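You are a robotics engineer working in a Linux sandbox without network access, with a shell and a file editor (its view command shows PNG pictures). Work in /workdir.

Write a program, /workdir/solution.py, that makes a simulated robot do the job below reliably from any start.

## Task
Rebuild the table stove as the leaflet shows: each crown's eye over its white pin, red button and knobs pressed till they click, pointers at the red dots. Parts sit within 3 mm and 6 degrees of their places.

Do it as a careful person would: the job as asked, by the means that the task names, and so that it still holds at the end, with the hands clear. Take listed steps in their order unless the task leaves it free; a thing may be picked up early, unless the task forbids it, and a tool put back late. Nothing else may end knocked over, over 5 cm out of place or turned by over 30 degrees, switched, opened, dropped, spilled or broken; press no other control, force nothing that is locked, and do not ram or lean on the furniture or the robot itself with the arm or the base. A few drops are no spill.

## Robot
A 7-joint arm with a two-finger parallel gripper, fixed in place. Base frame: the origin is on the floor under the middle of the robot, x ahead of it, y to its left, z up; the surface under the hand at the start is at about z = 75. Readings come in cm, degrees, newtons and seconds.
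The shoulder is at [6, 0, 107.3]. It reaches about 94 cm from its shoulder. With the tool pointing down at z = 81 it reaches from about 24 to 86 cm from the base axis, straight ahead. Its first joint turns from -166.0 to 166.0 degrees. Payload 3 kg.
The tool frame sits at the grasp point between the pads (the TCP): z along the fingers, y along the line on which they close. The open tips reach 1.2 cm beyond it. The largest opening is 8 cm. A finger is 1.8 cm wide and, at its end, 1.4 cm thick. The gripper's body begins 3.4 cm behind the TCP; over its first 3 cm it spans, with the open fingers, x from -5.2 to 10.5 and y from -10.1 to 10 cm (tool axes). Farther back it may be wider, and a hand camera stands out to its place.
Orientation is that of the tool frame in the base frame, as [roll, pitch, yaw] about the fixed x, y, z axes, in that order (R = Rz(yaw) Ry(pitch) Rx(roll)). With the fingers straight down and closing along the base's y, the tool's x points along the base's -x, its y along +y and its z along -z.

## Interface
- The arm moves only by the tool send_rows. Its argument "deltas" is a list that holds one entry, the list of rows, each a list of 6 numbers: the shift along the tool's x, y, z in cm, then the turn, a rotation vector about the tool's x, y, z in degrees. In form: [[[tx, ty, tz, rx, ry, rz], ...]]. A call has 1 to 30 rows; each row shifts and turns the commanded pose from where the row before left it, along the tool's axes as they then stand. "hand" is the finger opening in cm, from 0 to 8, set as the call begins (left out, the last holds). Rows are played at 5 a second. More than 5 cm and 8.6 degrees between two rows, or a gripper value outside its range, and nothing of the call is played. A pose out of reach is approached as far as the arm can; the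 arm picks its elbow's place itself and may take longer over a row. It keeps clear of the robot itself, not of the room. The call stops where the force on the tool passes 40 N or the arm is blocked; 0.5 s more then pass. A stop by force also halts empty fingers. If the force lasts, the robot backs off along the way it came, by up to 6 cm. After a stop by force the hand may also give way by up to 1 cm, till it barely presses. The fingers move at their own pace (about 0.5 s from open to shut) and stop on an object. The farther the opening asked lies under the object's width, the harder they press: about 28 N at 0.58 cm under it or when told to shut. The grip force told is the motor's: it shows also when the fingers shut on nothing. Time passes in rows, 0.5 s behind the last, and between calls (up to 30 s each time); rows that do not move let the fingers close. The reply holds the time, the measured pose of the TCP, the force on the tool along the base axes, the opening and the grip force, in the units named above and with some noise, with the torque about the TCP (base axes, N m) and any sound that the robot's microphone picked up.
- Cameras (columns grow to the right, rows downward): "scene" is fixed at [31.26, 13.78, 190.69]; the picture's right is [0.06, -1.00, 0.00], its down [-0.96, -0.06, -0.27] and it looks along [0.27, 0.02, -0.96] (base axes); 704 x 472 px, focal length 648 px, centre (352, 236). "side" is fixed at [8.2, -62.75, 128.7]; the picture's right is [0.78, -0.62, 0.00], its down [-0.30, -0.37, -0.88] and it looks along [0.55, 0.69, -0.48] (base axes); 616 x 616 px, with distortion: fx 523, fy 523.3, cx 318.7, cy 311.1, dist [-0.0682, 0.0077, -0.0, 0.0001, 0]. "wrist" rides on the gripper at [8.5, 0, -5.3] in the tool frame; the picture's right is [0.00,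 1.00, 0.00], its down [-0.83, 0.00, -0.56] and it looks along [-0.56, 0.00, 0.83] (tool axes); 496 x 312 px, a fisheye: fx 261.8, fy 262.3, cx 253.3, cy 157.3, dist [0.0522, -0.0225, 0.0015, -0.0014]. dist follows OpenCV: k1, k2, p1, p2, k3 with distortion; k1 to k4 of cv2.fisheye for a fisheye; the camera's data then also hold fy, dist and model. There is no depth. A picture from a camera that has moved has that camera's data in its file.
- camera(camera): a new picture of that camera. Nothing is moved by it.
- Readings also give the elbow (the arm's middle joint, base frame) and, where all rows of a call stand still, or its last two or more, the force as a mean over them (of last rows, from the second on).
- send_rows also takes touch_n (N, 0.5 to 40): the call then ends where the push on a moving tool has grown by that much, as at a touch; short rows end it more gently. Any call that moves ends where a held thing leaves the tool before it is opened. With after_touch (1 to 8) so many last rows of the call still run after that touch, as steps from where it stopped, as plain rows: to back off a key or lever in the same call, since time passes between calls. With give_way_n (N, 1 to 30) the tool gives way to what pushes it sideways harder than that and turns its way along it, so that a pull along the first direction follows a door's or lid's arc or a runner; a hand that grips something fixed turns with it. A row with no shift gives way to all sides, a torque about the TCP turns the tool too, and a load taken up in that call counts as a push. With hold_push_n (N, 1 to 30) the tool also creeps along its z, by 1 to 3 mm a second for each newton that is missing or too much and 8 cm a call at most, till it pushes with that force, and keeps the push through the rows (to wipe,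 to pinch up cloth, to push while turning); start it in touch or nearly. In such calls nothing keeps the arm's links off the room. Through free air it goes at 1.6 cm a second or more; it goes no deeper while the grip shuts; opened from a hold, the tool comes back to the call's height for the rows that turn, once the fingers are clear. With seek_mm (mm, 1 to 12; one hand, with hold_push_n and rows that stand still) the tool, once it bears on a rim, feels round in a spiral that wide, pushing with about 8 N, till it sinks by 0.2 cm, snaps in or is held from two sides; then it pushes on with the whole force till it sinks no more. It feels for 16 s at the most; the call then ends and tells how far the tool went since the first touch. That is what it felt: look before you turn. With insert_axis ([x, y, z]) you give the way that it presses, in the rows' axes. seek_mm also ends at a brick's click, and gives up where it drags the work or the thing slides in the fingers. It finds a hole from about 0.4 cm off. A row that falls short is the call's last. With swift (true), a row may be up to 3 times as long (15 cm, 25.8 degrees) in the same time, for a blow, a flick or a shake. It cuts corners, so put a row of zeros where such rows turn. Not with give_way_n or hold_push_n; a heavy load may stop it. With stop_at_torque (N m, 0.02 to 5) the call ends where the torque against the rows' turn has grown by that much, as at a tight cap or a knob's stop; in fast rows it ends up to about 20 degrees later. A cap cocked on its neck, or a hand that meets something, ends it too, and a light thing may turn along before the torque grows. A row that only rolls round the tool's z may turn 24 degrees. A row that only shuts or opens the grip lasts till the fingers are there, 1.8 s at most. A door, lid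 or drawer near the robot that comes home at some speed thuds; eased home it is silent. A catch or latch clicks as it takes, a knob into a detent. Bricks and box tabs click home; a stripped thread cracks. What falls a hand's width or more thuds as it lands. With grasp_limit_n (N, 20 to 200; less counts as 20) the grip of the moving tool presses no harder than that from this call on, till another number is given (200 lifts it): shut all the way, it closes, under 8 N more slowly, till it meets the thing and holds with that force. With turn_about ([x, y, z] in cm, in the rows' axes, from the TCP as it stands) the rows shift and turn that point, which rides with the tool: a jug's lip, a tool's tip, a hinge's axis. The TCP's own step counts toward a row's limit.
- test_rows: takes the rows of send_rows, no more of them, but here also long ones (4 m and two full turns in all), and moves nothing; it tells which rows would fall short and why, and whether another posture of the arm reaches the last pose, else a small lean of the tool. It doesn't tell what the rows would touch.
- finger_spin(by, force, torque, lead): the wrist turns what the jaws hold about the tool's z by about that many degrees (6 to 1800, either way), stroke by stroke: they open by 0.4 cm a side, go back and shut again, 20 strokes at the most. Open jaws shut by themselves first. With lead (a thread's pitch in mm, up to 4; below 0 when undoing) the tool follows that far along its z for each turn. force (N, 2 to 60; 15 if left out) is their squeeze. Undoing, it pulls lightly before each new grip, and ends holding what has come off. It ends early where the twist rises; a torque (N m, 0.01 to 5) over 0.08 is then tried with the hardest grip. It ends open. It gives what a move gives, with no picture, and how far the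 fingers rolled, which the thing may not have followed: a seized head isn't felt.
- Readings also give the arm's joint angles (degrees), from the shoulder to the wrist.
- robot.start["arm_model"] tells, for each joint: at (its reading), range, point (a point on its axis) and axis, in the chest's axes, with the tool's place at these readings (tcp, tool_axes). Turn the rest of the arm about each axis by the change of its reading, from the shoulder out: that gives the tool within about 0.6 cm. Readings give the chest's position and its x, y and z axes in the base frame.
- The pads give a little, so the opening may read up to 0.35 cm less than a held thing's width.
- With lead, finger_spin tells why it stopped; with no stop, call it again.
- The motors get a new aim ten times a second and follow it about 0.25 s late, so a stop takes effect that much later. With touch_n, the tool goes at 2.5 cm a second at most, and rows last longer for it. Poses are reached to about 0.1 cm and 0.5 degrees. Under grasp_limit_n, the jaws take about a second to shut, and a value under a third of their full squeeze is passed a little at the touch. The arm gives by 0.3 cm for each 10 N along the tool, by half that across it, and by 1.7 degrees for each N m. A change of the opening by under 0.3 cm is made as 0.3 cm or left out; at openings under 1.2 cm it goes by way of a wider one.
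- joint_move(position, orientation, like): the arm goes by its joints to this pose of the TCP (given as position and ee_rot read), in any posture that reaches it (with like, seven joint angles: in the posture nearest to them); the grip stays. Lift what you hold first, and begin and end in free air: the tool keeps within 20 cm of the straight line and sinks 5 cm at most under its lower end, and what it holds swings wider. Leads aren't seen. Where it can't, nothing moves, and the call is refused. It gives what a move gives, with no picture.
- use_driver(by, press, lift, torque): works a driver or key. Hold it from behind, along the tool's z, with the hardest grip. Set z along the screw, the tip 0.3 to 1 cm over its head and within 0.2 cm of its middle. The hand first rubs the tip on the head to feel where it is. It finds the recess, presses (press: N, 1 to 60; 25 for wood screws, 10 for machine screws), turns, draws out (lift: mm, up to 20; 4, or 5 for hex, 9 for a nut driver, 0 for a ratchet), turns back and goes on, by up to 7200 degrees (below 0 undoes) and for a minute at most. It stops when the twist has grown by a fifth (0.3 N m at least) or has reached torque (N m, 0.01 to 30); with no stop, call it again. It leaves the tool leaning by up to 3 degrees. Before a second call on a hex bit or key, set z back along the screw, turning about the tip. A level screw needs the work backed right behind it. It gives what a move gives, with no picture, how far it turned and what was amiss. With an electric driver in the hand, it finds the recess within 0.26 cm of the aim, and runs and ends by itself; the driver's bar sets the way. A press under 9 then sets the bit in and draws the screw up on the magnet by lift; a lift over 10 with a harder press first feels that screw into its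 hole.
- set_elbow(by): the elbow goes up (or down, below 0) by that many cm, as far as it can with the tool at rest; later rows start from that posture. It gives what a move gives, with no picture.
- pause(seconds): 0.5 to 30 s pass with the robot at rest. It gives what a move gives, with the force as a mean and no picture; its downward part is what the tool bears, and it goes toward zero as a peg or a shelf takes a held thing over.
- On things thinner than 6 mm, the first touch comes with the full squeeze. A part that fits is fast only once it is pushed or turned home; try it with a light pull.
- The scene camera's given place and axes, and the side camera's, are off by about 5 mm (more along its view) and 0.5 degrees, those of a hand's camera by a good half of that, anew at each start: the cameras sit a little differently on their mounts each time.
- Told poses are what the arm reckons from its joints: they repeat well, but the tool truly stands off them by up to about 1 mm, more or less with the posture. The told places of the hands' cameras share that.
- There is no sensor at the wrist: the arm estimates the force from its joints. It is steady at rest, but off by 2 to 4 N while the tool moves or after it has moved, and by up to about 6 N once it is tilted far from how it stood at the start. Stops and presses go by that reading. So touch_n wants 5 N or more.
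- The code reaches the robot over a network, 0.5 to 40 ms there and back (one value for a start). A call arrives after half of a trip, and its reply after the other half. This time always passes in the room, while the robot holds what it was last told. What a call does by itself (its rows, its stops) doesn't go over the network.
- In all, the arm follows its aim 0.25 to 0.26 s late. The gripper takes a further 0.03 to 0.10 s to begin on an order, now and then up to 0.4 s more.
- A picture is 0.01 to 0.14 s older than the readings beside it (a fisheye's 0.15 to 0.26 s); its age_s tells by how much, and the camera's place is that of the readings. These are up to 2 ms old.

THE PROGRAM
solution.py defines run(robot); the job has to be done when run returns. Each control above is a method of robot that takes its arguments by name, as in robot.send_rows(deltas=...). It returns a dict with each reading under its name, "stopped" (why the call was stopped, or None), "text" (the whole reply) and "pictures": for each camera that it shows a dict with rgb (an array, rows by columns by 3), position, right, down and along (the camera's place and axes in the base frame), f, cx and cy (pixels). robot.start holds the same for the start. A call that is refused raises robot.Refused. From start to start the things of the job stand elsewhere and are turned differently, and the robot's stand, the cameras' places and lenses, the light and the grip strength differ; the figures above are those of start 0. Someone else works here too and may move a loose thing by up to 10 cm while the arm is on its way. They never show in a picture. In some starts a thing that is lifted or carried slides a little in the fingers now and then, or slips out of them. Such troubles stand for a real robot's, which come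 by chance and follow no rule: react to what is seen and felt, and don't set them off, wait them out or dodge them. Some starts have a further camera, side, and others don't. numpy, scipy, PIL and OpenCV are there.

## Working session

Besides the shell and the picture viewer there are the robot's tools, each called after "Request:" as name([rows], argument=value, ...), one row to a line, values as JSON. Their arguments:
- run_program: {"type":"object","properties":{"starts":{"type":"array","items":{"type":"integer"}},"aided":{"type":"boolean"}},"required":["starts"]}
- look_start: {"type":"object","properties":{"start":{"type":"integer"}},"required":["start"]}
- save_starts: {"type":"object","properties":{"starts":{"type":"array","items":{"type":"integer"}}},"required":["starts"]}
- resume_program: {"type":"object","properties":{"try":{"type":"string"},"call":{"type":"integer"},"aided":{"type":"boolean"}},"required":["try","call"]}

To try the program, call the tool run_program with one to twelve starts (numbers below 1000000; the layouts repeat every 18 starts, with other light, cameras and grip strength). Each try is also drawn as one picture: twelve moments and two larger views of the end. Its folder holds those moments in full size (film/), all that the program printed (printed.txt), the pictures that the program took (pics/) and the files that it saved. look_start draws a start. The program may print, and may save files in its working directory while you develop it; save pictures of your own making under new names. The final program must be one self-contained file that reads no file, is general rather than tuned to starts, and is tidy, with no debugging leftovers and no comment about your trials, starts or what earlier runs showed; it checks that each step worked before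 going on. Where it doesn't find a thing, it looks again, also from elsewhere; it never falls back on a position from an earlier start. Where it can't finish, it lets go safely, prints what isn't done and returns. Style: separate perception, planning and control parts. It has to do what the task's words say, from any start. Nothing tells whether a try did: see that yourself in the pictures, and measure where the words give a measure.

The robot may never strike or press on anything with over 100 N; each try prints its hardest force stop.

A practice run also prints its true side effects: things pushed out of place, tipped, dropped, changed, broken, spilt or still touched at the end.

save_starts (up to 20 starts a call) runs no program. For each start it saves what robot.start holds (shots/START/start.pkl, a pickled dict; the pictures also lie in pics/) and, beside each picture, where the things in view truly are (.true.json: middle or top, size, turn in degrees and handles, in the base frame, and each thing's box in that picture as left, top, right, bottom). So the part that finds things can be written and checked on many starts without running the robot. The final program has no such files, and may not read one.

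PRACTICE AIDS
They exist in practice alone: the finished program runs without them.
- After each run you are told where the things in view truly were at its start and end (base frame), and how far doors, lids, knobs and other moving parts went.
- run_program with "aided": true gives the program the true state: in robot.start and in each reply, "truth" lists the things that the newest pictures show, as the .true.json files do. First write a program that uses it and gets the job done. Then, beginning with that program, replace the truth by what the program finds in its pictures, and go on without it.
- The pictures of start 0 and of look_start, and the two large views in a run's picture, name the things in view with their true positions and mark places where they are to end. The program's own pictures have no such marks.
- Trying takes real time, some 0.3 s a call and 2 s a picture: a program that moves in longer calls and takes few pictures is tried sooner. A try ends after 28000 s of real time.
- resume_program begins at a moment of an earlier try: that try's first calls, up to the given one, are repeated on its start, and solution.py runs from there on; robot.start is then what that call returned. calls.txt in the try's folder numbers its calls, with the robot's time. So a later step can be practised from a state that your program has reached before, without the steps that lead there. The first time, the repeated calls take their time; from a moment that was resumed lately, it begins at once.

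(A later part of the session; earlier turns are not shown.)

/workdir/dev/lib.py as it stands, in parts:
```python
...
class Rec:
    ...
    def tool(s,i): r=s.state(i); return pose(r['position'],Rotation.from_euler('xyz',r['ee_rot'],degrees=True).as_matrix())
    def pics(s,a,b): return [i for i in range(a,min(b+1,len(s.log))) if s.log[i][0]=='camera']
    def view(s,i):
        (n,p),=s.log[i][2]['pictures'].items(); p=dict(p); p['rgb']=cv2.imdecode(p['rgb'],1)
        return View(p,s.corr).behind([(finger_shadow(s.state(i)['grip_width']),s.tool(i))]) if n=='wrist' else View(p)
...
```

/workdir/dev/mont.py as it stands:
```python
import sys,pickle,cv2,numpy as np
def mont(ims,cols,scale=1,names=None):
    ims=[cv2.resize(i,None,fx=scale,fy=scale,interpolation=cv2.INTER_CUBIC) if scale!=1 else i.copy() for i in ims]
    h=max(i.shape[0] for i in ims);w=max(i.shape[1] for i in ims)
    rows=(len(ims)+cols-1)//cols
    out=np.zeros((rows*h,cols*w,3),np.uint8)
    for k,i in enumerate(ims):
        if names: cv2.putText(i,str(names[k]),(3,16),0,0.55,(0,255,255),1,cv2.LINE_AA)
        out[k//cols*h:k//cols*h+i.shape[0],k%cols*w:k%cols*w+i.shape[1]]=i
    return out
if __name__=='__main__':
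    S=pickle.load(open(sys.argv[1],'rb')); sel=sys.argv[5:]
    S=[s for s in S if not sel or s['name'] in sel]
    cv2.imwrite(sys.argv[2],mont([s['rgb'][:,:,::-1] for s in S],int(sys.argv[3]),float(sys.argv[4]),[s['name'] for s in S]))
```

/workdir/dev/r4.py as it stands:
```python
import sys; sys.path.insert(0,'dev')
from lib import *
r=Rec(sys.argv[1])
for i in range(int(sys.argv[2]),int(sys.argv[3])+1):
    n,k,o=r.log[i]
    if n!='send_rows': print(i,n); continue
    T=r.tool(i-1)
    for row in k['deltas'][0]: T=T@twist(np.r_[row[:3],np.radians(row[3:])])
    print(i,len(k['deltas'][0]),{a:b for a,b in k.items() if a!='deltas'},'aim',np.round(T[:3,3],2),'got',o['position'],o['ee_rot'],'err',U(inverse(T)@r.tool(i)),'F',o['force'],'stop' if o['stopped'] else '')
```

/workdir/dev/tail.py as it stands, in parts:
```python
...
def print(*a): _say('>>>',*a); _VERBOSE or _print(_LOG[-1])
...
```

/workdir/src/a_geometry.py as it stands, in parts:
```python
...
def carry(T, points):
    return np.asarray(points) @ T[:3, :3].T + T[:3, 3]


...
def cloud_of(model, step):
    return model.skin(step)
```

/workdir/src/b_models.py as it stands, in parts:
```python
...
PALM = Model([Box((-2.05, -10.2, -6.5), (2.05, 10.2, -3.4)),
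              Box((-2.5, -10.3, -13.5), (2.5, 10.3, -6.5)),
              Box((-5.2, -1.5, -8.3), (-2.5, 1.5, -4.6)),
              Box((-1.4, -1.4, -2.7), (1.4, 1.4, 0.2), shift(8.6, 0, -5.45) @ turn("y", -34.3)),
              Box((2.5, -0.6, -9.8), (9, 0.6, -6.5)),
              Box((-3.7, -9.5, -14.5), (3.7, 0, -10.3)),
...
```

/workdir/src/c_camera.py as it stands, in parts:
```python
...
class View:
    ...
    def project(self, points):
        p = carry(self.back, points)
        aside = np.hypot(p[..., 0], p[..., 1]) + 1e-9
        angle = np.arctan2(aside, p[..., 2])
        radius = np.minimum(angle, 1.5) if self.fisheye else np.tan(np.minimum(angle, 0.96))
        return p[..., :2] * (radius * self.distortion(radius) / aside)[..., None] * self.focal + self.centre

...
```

View /workdir/v/a.png

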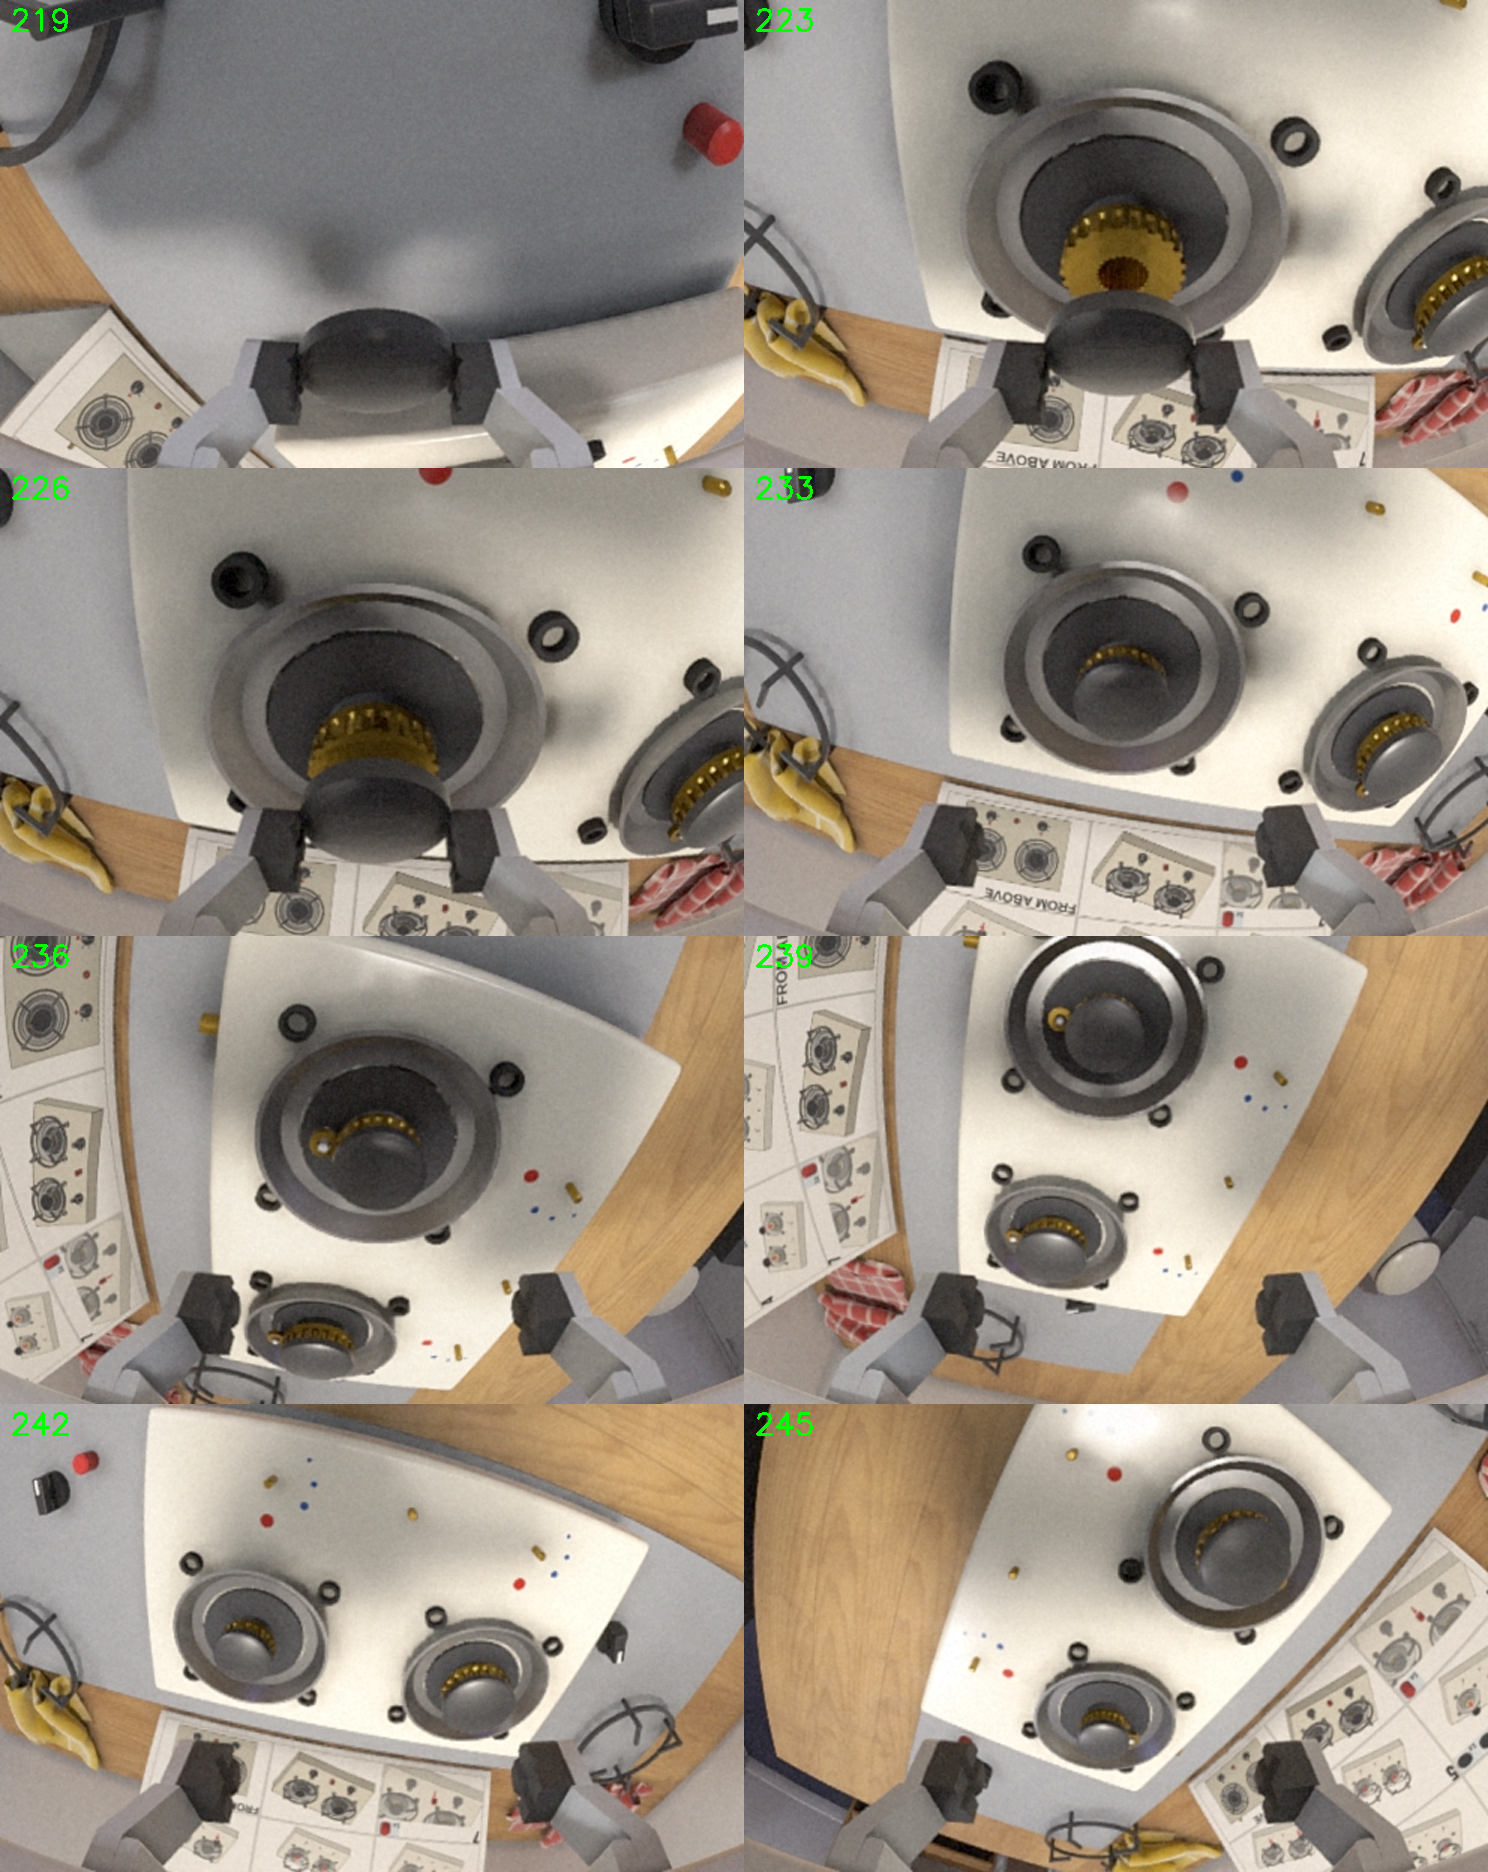

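```bash
cd /workdir; export OMP_NUM_THREADS=1 OPENBLAS_NUM_THREADS=1; grep -n ">>>\|====" runs/029_start2/log.txt | cut -c1-200; grep -n "^#10[0-9] \|^#11[0-9] " runs/029_start2/log.txt | cut -c1-220; python dev/r4.py 029_start2 106 111
```

```text
19:#62 t116 advance ==== left drip ring True
34:#98 t165 advance ==== right drip ring True
42:#110 t184 >>> The large crown: the arm fell short of its goal.
51:#130 t218 >>> The large crown: it slipped out of the fingers.
59:#149 t245 inspect ==== ['large crown', 'small crown', 'large lid', 'small lid', 'left pan support', 'right pan support', 'left knob', 'right knob', 'red button']
64:#167 t278 advance ==== large crown False
82:#204 t327 advance ==== large crown True
101:#239 t373 advance ==== small crown True
110:#259 t403 >>> The large lid: it slipped out of the fingers.
133:#288 t458 inspect ==== ['large lid', 'small lid', 'left pan support', 'right pan support', 'left knob', 'right knob', 'red button']
144:#316 t497 advance ==== large lid True
159:#350 t538 advance ==== small lid True
176:#386 t593 advance ==== left pan support True
197:#431 t662 >>> The right pan support: it does not sit right.
213:#447 t686 inspect ==== ['right pan support', 'left knob', 'right knob', 'red button']
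230:#485 t739 >>> The right pan support: it does not sit right.
246:#501 t763 inspect ==== ['right pan support', 'left knob', 'right knob', 'red button']
264:#542 t822 >>> The right pan support: it does not sit right.
282:#567 t862 inspect ==== ['right drip ring', 'right pan support', 'left knob', 'right knob', 'red button']
283:#567 t862 advance ==== right pan support False
298:#593 t904 advance ==== right drip ring False
311:#612 t934 >>> The right drip ring: the arm fell short of its goal.
325:#638 t974 >>> The right drip ring: it slipped out of the fingers.
337:#657 t1001 inspect ==== ['right drip ring', 'small crown', 'small lid', 'right pan support', 'left knob', 'right knob', 'red button']
341:#669 t1020 >>> The right drip ring: it does not come away.
356:#708 t1069 advance ==== right drip ring True
394:#776 t1196 advance ==== small crown True
410:#814 t1247 advance ==== small lid True
422:#839 t1291 >>> The right pan support: the stove is not where it was seen.
441:#865 t1338 inspect ==== ['right pan support', 'left knob', 'right knob', 'red button']
451:#889 t1380 >>> The right pan support: the stove is not where it was seen.
470:#916 t1431 inspect ==== ['right pan support', 'left knob', 'right knob', 'red button']
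476:#932 t1462 >>> The right pan support: the stove is not where it was seen.
496:#959 t1515 inspect ==== ['right pan support', 'left knob', 'right knob', 'red button']
502:#976 t1543 >>> The right pan support: the stove is not where it was seen.
521:#1002 t1590 inspect ==== ['right pan support', 'left knob', 'right knob', 'red button']
527:#1019 t1619 >>> The right pan support: the stove is not where it was seen.
530:#1028 t1638 >>> Stopped: too many attempts have failed.
531:#1030 t1641 >>> Not done: right pan support, left knob, right knob, red button.
35:#105 t173   fit in track_board score 0.93 change [0.24 -0.23 -0.00 | -0.0 -0.0 -0.1]
36:#105 t173   identify 2 views score 0.76 marks 0.64 (81.77 39.66 76.16 yaw -114.9 lean 0.8)
37:#105 t173   fit in find_near score 0.76 change [-0.01 0.01 -0.04 | -0.3 -0.2 -0.1]
38:#105 t173 examine large crown at [81.7 39.7 77.2] -> True (81.78 39.67 76.16 yaw -115.0 lean 0.4)
39:#105 t173 plan_grasp large crown NONE
40:#105 t173 plan_grasp large crown cost 0.6 [0.37 -0.31 2.25 | 8.4 23.0 -39.4] head -155 lean 24 reach 70.0 bend 31 roll -176
41:#109 t183   refit score 0.62 marks 0.67 change [0.02 0.03 -0.03 | 0.6 -0.0 -0.2]
42:#110 t184 >>> The large crown: the arm fell short of its goal.
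106 30 {} aim [81.36 39.45 86.91] got [81.32, 39.44, 86.91] [179.8, -23.7, 24.9] err [-0.04 -0.00 -0.01 | -0.4 0.1 0.1] F [-3.1, -0.2, 0.7] 
107 4 {} aim [81.36 39.45 82.41] got [81.35, 39.48, 82.44] [-179.7, -23.3, 25.1] err [0.02 -0.03 -0.03 | 0.2 -0.3 -0.1] F [-3.5, 0.5, 1.6] 
108 3 {} aim [81.35 39.48 82.44] got [81.33, 39.47, 82.4] [-179.7, -23.3, 25.1] err [-0.04 0.00 0.03 | 0.0 0.0 0.0] F [-3.4, 0.5, 1.6] 
109 camera
110 1 {'hand': np.float64(6.3999999999999995)} aim [81.34 39.46 80.88] got [81.48, 39.48, 82.03] [-179.3, -24.8, 24.6] err [0.59 0.04 -1.00 | 0.9 0.8 0.3] F [-5.1, -3.0, 16.5] 
111 4 {'hand': 7.35} aim [81.48 39.48 82.03] got [81.52, 39.52, 81.99] [-179.2, -24.8, 24.6] err [0.03 -0.02 0.06 | 0.1 -0.0 0.0] F [-3.6, 0.7, 0.0] 
```

```bash
cd /workdir; grep -n ">>>\|====" runs/029_start15/log.txt | cut -c1-200 | head -30; grep -n ">>>\|====" runs/029_start7/log.txt | cut -c1-200 | head -30
```

```text
18:#58 t108 advance ==== left drip ring True
33:#95 t160 advance ==== right drip ring True
49:#129 t202 advance ==== large crown True
65:#165 t246 advance ==== small crown True
81:#200 t289 advance ==== large lid True
96:#235 t332 advance ==== small lid True
112:#269 t388 advance ==== left pan support True
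129:#306 t443 >>> The right pan support: the stove is not where it was seen.
147:#333 t488 inspect ==== ['right pan support', 'left knob', 'right knob', 'red button']
153:#350 t519 >>> The right pan support: the stove is not where it was seen.
171:#377 t566 inspect ==== ['right pan support', 'left knob', 'right knob', 'red button']
177:#394 t596 >>> The right pan support: the stove is not where it was seen.
198:#429 t655 inspect ==== ['right pan support', 'left knob', 'right knob', 'red button']
204:#445 t684 >>> The right pan support: the stove is not where it was seen.
223:#473 t735 inspect ==== ['right pan support', 'left knob', 'right knob', 'red button']
229:#490 t764 >>> The right pan support: the stove is not where it was seen.
247:#516 t809 inspect ==== ['right pan support', 'left knob', 'right knob', 'red button']
253:#533 t840 >>> The right pan support: the stove is not where it was seen.
271:#559 t887 inspect ==== ['right pan support', 'left knob', 'right knob', 'red button']
277:#575 t916 >>> The right pan support: the stove is not where it was seen.
296:#602 t962 inspect ==== ['right pan support', 'left knob', 'right knob', 'red button']
302:#619 t994 >>> The right pan support: the stove is not where it was seen.
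320:#645 t1037 inspect ==== ['right pan support', 'left knob', 'right knob', 'red button']
326:#661 t1066 >>> The right pan support: the stove is not where it was seen.
329:#670 t1086 >>> Stopped: too many attempts have failed.
330:#672 t1089 >>> Not done: right pan support, left knob, right knob, red button.
20:#61 t116 advance ==== left drip ring True
36:#98 t167 advance ==== right drip ring True
53:#130 t215 advance ==== large crown True
61:#140 t230 >>> The small crown: it is no longer where it was.
86:#182 t303 advance ==== small crown True
102:#216 t346 advance ==== large lid True
119:#253 t392 advance ==== small lid True
140:#299 t465 >>> The left pan support: it does not sit right.
161:#342 t522 inspect ==== ['left drip ring', 'large crown', 'large lid', 'left pan support', 'right pan support', 'left knob', 'right knob', 'red button']
162:#342 t522 advance ==== left pan support False
245:#458 t752 >>> The left drip ring: it is not to be seen.
354:#607 t1031 >>> The left drip ring: it is not to be seen.
456:#765 t1311 >>> The left drip ring: it is not to be seen.
551:#902 t1567 >>> The left drip ring: it is not to be seen.
635:#1025 t1810 >>> The left drip ring: it is not to be seen.
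724:#1156 t2066 >>> The left drip ring: it is not to be seen.
821:#1289 t2324 >>> The left drip ring: it is not to be seen.
900:#1402 t2546 >>> The left drip ring: it is not to be seen.
901:#1403 t2549 >>> Stopped: too many attempts have failed.
902:#1403 t2549 >>> Not done: left drip ring, large crown, large lid, left pan support, right pan support, left knob, right knob, red button.
```

```bash
cd /workdir; export OMP_NUM_THREADS=1 OPENBLAS_NUM_THREADS=1; cat > /tmp/a.py <<'E'
exec(open('/workdir/dev/lib.py').read())
r=Rec('029_start2')
ids=r.pics(0,110); print(ids)
sc=[i for i in ids if 'scene' in r.log[i][2]['pictures']][0]
v=r.view(sc); T=r.tool(110)
im=(255*(v.rgb[:,:,::-1]/255.)**0.75).astype(np.uint8); im=cv2.resize(im,None,fx=2,fy=2)
for p in v.project(carry(T,cloud_of(PALM,1.5))): cv2.circle(im,tuple((p*2).astype(int)),1,(0,255,0),-1)
w=r.view(109); im2=cv2.resize((255*(w.rgb[:,:,::-1]/255.)**0.75).astype(np.uint8),(im.shape[1],int(312*im.shape[1]/496)))
cv2.imwrite('/workdir/v/a.png',np.vstack([im,im2]))
print(r.log[110][2]['text']); print(r.log[109-1][2]['text'])
E
python /tmp/a.py; grep -n "^#60[0-9] \|^#61[0-3] " runs/029_start2/log.txt | cut -c1-220; python dev/r4.py 029_start2 608 613
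```

```text
[3, 6, 9, 13, 16, 19, 22, 26, 29, 35, 43, 48, 52, 62, 66, 69, 73, 81, 86, 90, 98, 102, 105, 109]
clock: 184.0
position: [81.48, 39.48, 82.03]
ee_rot: [-179.3, -24.8, 24.6]
force: [-5.1, -3.0, 16.5]
ft_torque: [0.41, 0.22, 0.26]
grip_width: 6.35
finger_force: 0.0
joint angles: [20.3, 67.6, 12.2, 57.4, -18.6, 31.6, -168.5]
elbow: [35.69, 12.81, 111.92]
joints allow a turn about the tool's z of: [310.0, -50.0]
chest position: [-0.03, -0.05, 107.29]
chest axes: [[1.0, 0.0, 0.0004], [0.0, 1.0, 0.0003], [-0.0004, -0.0003, 1.0]]
clock: 183.2
position: [81.33, 39.47, 82.4]
ee_rot: [-179.7, -23.3, 25.1]
force: [-3.4, 0.5, 1.6]
mean force: [-3.58, 0.5, 1.33]
ft_torque: [-0.09, -0.12, -0.04]
grip_width: 7.97
finger_force: 0.1
joint angles: [20.4, 67.3, 12.3, 56.8, -18.3, 34.1, -169.1]
elbow: [35.62, 12.89, 112.11]
joints allow a turn about the tool's z of: [310.0, -50.0]
chest position: [0.01, -0.02, 107.29]
chest axes: [[1.0, 0.0, 0.0], [0.0, 1.0, 0.0], [0.0, 0.0, 1.0]]
299:#601 t915   fit in track_board score 0.91 change [-0.11 -0.04 -0.00 | 0.0 -0.0 -0.1]
300:#601 t915   identify 2 views score 0.47 marks 1.00 (70.04 7.12 81.66 yaw -172.5 lean 0.6)
301:#601 t915   fit in find_near score 0.47 change [-0.00 0.00 -0.08 | -0.0 -0.3 0.0]
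302:#601 t915   identify 2 views score 0.21 marks 1.00 (70.01 4.70 82.93 yaw 0.8 lean 28.0)
303:#601 t915 examine right drip ring at [70.   7.1 82.4] -> True (70.04 7.12 81.65 yaw 179.3 lean 0.5)
304:#607 t923   fit in track_board score 0.92 change [0.06 0.05 -0.00 | 0.0 -0.0 0.0]
305:#607 t923   identify 2 views score 0.54 marks 0.55 (70.02 7.19 82.11 yaw -87.4 lean 1.0)
306:#607 t923   fit in find_near score 0.53 change [-0.02 0.01 0.32 | 0.0 0.0 1.1]
307:#607 t923   identify 2 views score 0.56 marks 0.55 (70.00 7.20 82.08 yaw -85.3 lean 1.0)
308:#607 t923 examine small crown at [69.9  7.2 83.4] -> True (70.03 7.21 82.05 yaw -86.3 lean 0.1)
309:#607 t923 plan_grasp small crown cost 0.0 [0.00 0.00 2.35 | -0.0 -0.0 -120.0] head 154 lean 0 reach 55.7 bend 41 roll -147
310:#611 t932   refit score 0.57 marks 0.52 change [-0.03 -0.10 0.09 | 0.1 -0.5 -1.5]
311:#612 t934 >>> The right drip ring: the arm fell short of its goal.
608 20 {} aim [70.03  7.21 89.17] got [70.02, 7.23, 89.07] [179.5, 0.1, -25.9] err [-0.02 -0.02 0.10 | -0.5 0.0 -0.4] F [-2.4, -0.3, -0.1] 
609 1 {} aim [70.03  7.21 88.4 ] got [70.05, 7.13, 88.48] [-179.6, 0.3, -26.9] err [0.05 0.06 -0.08 | 0.4 -0.2 0.6] F [-1.7, -0.8, 2.0] 
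610 3 {} aim [70.05  7.13 88.48] got [70.03, 7.13, 88.45] [-179.7, 0.4, -26.9] err [-0.02 0.01 0.03 | -0.1 -0.1 0.0] F [-1.6, -0.7, 1.9] 
611 camera
612 1 {'hand': np.float64(5.000000000000001)} aim [69.93  7.26 86.99] got [70.06, 6.91, 88.04] [178.6, -0.6, -27.9] err [0.28 0.26 -1.05 | -1.0 0.4 0.1] F [-5.7, -5.4, 20.5] 
613 4 {'hand': 6.1} aim [70.06  6.91 88.04] got [70.09, 6.92, 88.07] [178.3, -0.5, -28.0] err [0.02 -0.02 -0.03 | -0.3 -0.1 0.1] F [-1.8, 1.1, 0.3] 
```

View /workdir/v/a.png

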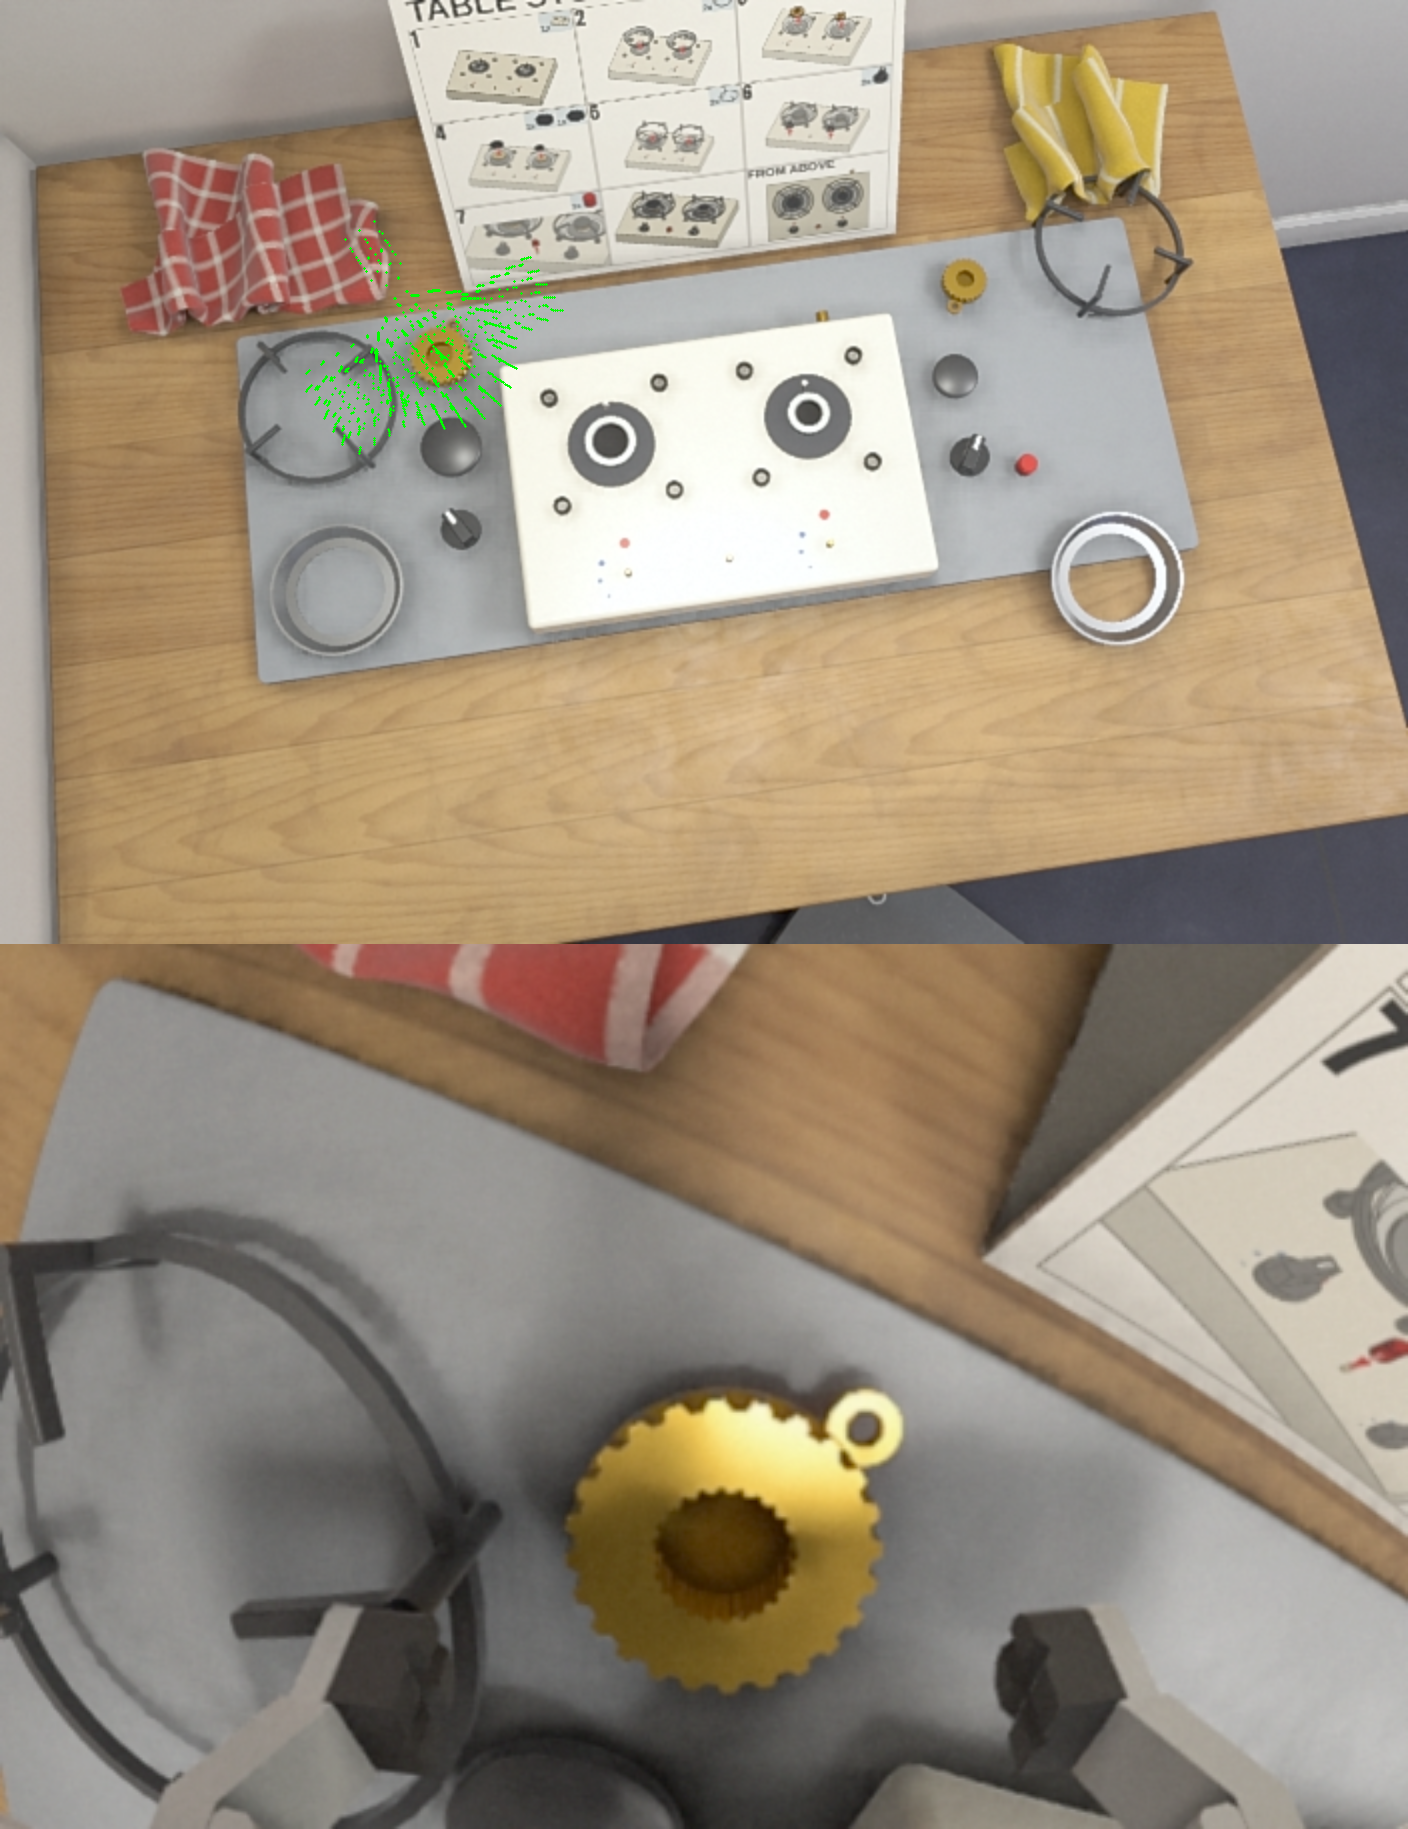

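```bash
cd /workdir; ls runs | head -24 | tr '\n' ' '; for r in runs/01[2-9]_* runs/02[01]_*; do echo "=== $r"; awk '/^def run\(robot\)/{c++; buf=""} {buf=buf"\n"$0} END{print buf}' $r/solution.py | cut -c1-200 | head -40 | tail -n +2 | grep -v "^\s*$" | head -24; done 2>/dev/null | head -230
```

```text
002_start2 003_start1 004_start13 005_start13 006_start13 007_start1 008_start1 009_start13 010_start13 010_start2 011_start1 011_start15 011_start2 011_start7 012_start2 013_start2 014_start1 015_start15 016_start1 017_start1 018_start1 019_start1 020_start15 021_start15 === runs/012_start2
def run(robot):
    _R[0]=_Rec(robot); t0=time.process_time()
    try: _run(_R[0])
    except Exception: _print(traceback.format_exc())
    finally:
        _say('cpu',round(time.process_time()-t0))
        open('log.txt','w').write('\n'.join(_LOG)+'\n')
        for n,k,o in _R[0].log:
            for p in o.get('pictures',{}).values(): p['rgb']=cv2.imencode('.png',np.asarray(p['rgb'],np.uint8))[1]
        pickle.dump(_R[0].log,open('rec.pkl','wb'))
_ims=[]
def _arm(robot):
    a=Arm.__new__(Arm); a.robot=robot; a.state=robot.start; a.opening=0; return a
def _nap(robot,tag,cams=('scene','side','wrist')):
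    for c in cams:
        r=robot.camera(camera=c)
        for t in r.get('truth',[]):
            if ('napkin' in t['name'] or 'towel' in t['name']) and c==cams[0]: _print(tag,{k:v for k,v in t.items() if k in('name','centre','corners','yaw')} )
def _run(robot):
    a=_arm(robot); T0=a.pose
    r=robot.camera(camera='scene'); _print([t for t in r['truth'] if 'napkin' in t['name'] or 'towel' in t['name']])
    _nap(robot,'0')
    for k in range(1,4):
        a.play(straight(a.pose,shift(-2.0*k,0,0.3)@T0,0.3)); _nap(robot,f'{k} {a.state["force"]}')
=== runs/013_start2
def run(robot):
    _R[0]=_Rec(robot); t0=time.process_time()
    try: _run(_R[0])
    except Exception: _print(traceback.format_exc())
    finally:
        _say('cpu',round(time.process_time()-t0))
        open('log.txt','w').write('\n'.join(_LOG)+'\n')
        for n,k,o in _R[0].log:
            for p in o.get('pictures',{}).values(): p['rgb']=cv2.imencode('.png',np.asarray(p['rgb'],np.uint8))[1]
        pickle.dump(_R[0].log,open('rec.pkl','wb'))
_ims=[]
def _arm(robot):
    a=Arm.__new__(Arm); a.robot=robot; a.state=robot.start; a.opening=0; return a
def _nap(robot,tag,cams=('scene','side','wrist')):
    for c in cams:
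        r=robot.camera(camera=c)
        for t in r.get('truth',[]):
            if ('napkin' in t['name'] or 'towel' in t['name']) and c==cams[0]: _print(tag,{k:v for k,v in t.items() if k in('name','centre','corners','yaw')} )
def _run(robot):
    a=_arm(robot); T0=a.pose
    a.play(straight(a.pose,shift(0,0,0.5)@T0,0.3))
    T1=a.pose
    for k in range(3):
        a.play([shift(-12,0,1.5)@T1]*2,swift=True); _nap(robot,f'jerk {k} {a.state["force"]} {a.state["stopped"]}',('scene','side'))
=== runs/014_start1
def run(robot):
    _R[0]=_Rec(robot); t0=time.process_time()
    try: _run(_R[0])
    except Exception: _print(traceback.format_exc())
    finally:
        _say('cpu',round(time.process_time()-t0))
        open('log.txt','w').write('\n'.join(_LOG)+'\n')
        for n,k,o in _R[0].log:
            for p in o.get('pictures',{}).values(): p['rgb']=cv2.imencode('.png',np.asarray(p['rgb'],np.uint8))[1]
        pickle.dump(_R[0].log,open('rec.pkl','wb'))
_ims=[]
def _arm(robot):
    a=Arm.__new__(Arm); a.robot=robot; a.state=robot.start; a.opening=0; return a
def _nap(robot,tag,cams=('scene','side','wrist')):
    for c in cams:
        r=robot.camera(camera=c)
        for t in r.get('truth',[]):
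            if ('napkin' in t['name'] or 'towel' in t['name']) and c==cams[0]: _print(tag,{k:v for k,v in t.items() if k in('name','centre','corners','yaw')} )
def _run(robot):
    a=_arm(robot); T0=a.pose
    _nap(robot,'0',('scene','side'))
    for k in (2,5,9):
        a.play(straight(a.pose,shift(-k,0,0.6)@T0,0.5)); _nap(robot,f'{k} {a.state["force"]}',('scene','side'))
    for k in (6,14):
=== runs/015_start15
def run(robot):
    _R[0]=_Rec(robot); t0=time.process_time()
    try: _run(_R[0])
    except Exception: _print(traceback.format_exc())
    finally:
        _say('cpu',round(time.process_time()-t0))
        open('log.txt','w').write('\n'.join(_LOG)+'\n')
        for n,k,o in _R[0].log:
            for p in o.get('pictures',{}).values(): p['rgb']=cv2.imencode('.png',np.asarray(p['rgb'],np.uint8))[1]
        pickle.dump(_R[0].log,open('rec.pkl','wb'))
_ims=[]
def _arm(robot):
    a=Arm.__new__(Arm); a.robot=robot; a.state=robot.start; a.opening=0; return a
def _nap(robot,tag,cams=('scene','side','wrist')):
    for c in cams:
        r=robot.camera(camera=c)
        for t in r.get('truth',[]):
            if ('napkin' in t['name'] or 'towel' in t['name']) and c==cams[0]: _print(tag,{k:v for k,v in t.items() if k in('name','centre','corners','yaw')} )
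def _run(robot):
    a=_arm(robot); T0=a.pose
    _nap(robot,'0',('scene','side'))
    for k in (2,5,9):
        a.play(straight(a.pose,shift(-k,0,0.6)@T0,0.5)); _nap(robot,f'{k} {a.state["force"]}',('scene','side'))
    for k in (6,14):
=== runs/016_start1
def run(robot):
    _R[0]=_Rec(robot); t0=time.process_time()
    try: _run(_R[0])
    except Exception: _print(traceback.format_exc())
    finally:
        _say('cpu',round(time.process_time()-t0))
        open('log.txt','w').write('\n'.join(_LOG)+'\n')
        for n,k,o in _R[0].log:
            for p in o.get('pictures',{}).values(): p['rgb']=cv2.imencode('.png',np.asarray(p['rgb'],np.uint8))[1]
        pickle.dump(_R[0].log,open('rec.pkl','wb'))
_ims=[]
def _arm(robot):
    a=Arm.__new__(Arm); a.robot=robot; a.state=robot.start; a.opening=0; return a
def _nap(robot,tag,cams=('scene','side','wrist')):
    for c in cams:
        r=robot.camera(camera=c)
        for t in r.get('truth',[]):
            if ('napkin' in t['name'] or 'towel' in t['name']) and c==cams[0]: _print(tag,{k:v for k,v in t.items() if k in('name','centre','corners','yaw')} )
def _run(robot):
    a=_arm(robot); T0=a.pose
    a.play(straight(a.pose,shift(0,0,1.6)@T0,0.5))
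    a.play(straight(a.pose,shift(-11,0,1.6)@T0,0.8))
    a.feel(-UP*2.2,0.2); a.grip(2.5)
    a.play(straight(a.pose,shift(0,0,9)@a.pose,2)); a.grip(8.0)
=== runs/017_start1
def run(robot):
    _R[0]=_Rec(robot); t0=time.process_time()
    try: _run(_R[0])
    except Exception: _print(traceback.format_exc())
    finally:
        _say('cpu',round(time.process_time()-t0))
        open('log.txt','w').write('\n'.join(_LOG)+'\n')
        for n,k,o in _R[0].log:
            for p in o.get('pictures',{}).values(): p['rgb']=cv2.imencode('.png',np.asarray(p['rgb'],np.uint8))[1]
        pickle.dump(_R[0].log,open('rec.pkl','wb'))
_ims=[]
def _arm(robot):
    a=Arm.__new__(Arm); a.robot=robot; a.state=robot.start; a.opening=0; return a
def _nap(robot,tag,cams=('scene','side','wrist')):
    for c in cams:
        r=robot.camera(camera=c)
        for t in r.get('truth',[]):
            if ('napkin' in t['name'] or 'towel' in t['name']) and c==cams[0]: _print(tag,{k:v for k,v in t.items() if k in('name','centre','corners','yaw')} )
def _sup(robot,tag):
    r=robot.camera(camera='side')
    _print(tag,[(t['name'][:6],t['centre'],t.get('tilt')) for t in r['truth'] if ('napkin' in t['name'] or ('support' in t['name'] and t['centre'][1]<0))])
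def _run(robot):
    a=_arm(robot); sh=np.array([6,0,107.3])
    G=shift(78.0,-17,77.8)@turn('z',0)@turn('y',15)@DOWN
=== runs/018_start1
def run(robot):
    _R[0]=_Rec(robot); t0=time.process_time()
    try: _run(_R[0])
    except Exception: _print(traceback.format_exc())
    finally:
        _say('cpu',round(time.process_time()-t0))
        open('log.txt','w').write('\n'.join(_LOG)+'\n')
        for n,k,o in _R[0].log:
            for p in o.get('pictures',{}).values(): p['rgb']=cv2.imencode('.png',np.asarray(p['rgb'],np.uint8))[1]
        pickle.dump(_R[0].log,open('rec.pkl','wb'))
_ims=[]
def _arm(robot):
    a=Arm.__new__(Arm); a.robot=robot; a.state=robot.start; a.opening=0; return a
def _nap(robot,tag,cams=('scene','side','wrist')):
    for c in cams:
        r=robot.camera(camera=c)
        for t in r.get('truth',[]):
            if ('napkin' in t['name'] or 'towel' in t['name']) and c==cams[0]: _print(tag,{k:v for k,v in t.items() if k in('name','centre','corners','yaw')} )
def _sup(robot,tag):
    r=robot.camera(camera='side')
    _print(tag,[(t['name'][:6],t['centre'],t.get('tilt')) for t in r['truth'] if ('napkin' in t['name'] or ('support' in t['name'] and t['centre'][1]<0))])
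def _run(robot):
    a=_arm(robot); sh=np.array([6,0,107.3])
    G=shift(83.5,-18.5,76.4)@turn('z',170)@turn('y',20)@DOWN
=== runs/019_start1
def run(robot):
    _R[0]=_Rec(robot); t0=time.process_time()
    try: _run(_R[0])
    except Exception: _print(traceback.format_exc())
    finally:
        _say('cpu',round(time.process_time()-t0))
        open('log.txt','w').write('\n'.join(_LOG)+'\n')
        for n,k,o in _R[0].log:
            for p in o.get('pictures',{}).values(): p['rgb']=cv2.imencode('.png',np.asarray(p['rgb'],np.uint8))[1]
        pickle.dump(_R[0].log,open('rec.pkl','wb'))
_ims=[]
def _arm(robot):
    a=Arm.__new__(Arm); a.robot=robot; a.state=robot.start; a.opening=0; return a
def _nap(robot,tag,cams=('scene','side','wrist')):
    for c in cams:
        r=robot.camera(camera=c)
        for t in r.get('truth',[]):
            if ('napkin' in t['name'] or 'towel' in t['name']) and c==cams[0]: _print(tag,{k:v for k,v in t.items() if k in('name','centre','corners','yaw')} )
def _sup(robot,tag):
    r=robot.camera(camera='side')
    _print(tag,[(t['name'][:6],t['centre'],t.get('tilt')) for t in r['truth'] if ('napkin' in t['name'] or ('support' in t['name'] and t['centre'][1]<0))])
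def _run(robot):
    a=_arm(robot); sh=np.array([6,0,107.3])
    a.play(straight(a.pose,shift(-8,0,0)@a.pose,1))
=== runs/020_start15
def run(robot):
    _R[0]=_Rec(robot); t0=time.process_time()
    try: _run(_R[0])
    except Exception: _print(traceback.format_exc())
    finally:
        _say('cpu',round(time.process_time()-t0))
        open('log.txt','w').write('\n'.join(_LOG)+'\n')
        for n,k,o in _R[0].log:
            for p in o.get('pictures',{}).values(): p['rgb']=cv2.imencode('.png',np.asarray(p['rgb'],np.uint8))[1]
        pickle.dump(_R[0].log,open('rec.pkl','wb'))
_ims=[]
def _arm(robot):
    a=Arm.__new__(Arm); a.robot=robot; a.state=robot.start; a.opening=0; return a
def _nap(robot,tag,cams=('scene','side','wrist')):
    for c in cams:
        r=robot.camera(camera=c)
        for t in r.get('truth',[]):
            if ('napkin' in t['name'] or 'towel' in t['name']) and c==cams[0]: _print(tag,{k:v for k,v in t.items() if k in('name','centre','corners','yaw')} )
def _sup(robot,tag,cam='side'):
    r=robot.camera(camera=cam)
    _print(tag,[(t['name'][:6],t['centre'],t.get('yaw'),t.get('tilt')) for t in r['truth'] if ('napkin' in t['name'] or ('support' in t['name'] and t['centre'][1]<0))])
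def _run(robot):
    a=_arm(robot); T0=a.pose; sh=np.array([6,0,107.3])
    L=shift(77.8,-22.4,75.7)@turn('x',-6.6)@shift(-77.8,22.4,-75.7)
=== runs/021_start15
def run(robot):
    _R[0]=_Rec(robot); t0=time.process_time()
    try: _run(_R[0])
    except Exception: _print(traceback.format_exc())
```

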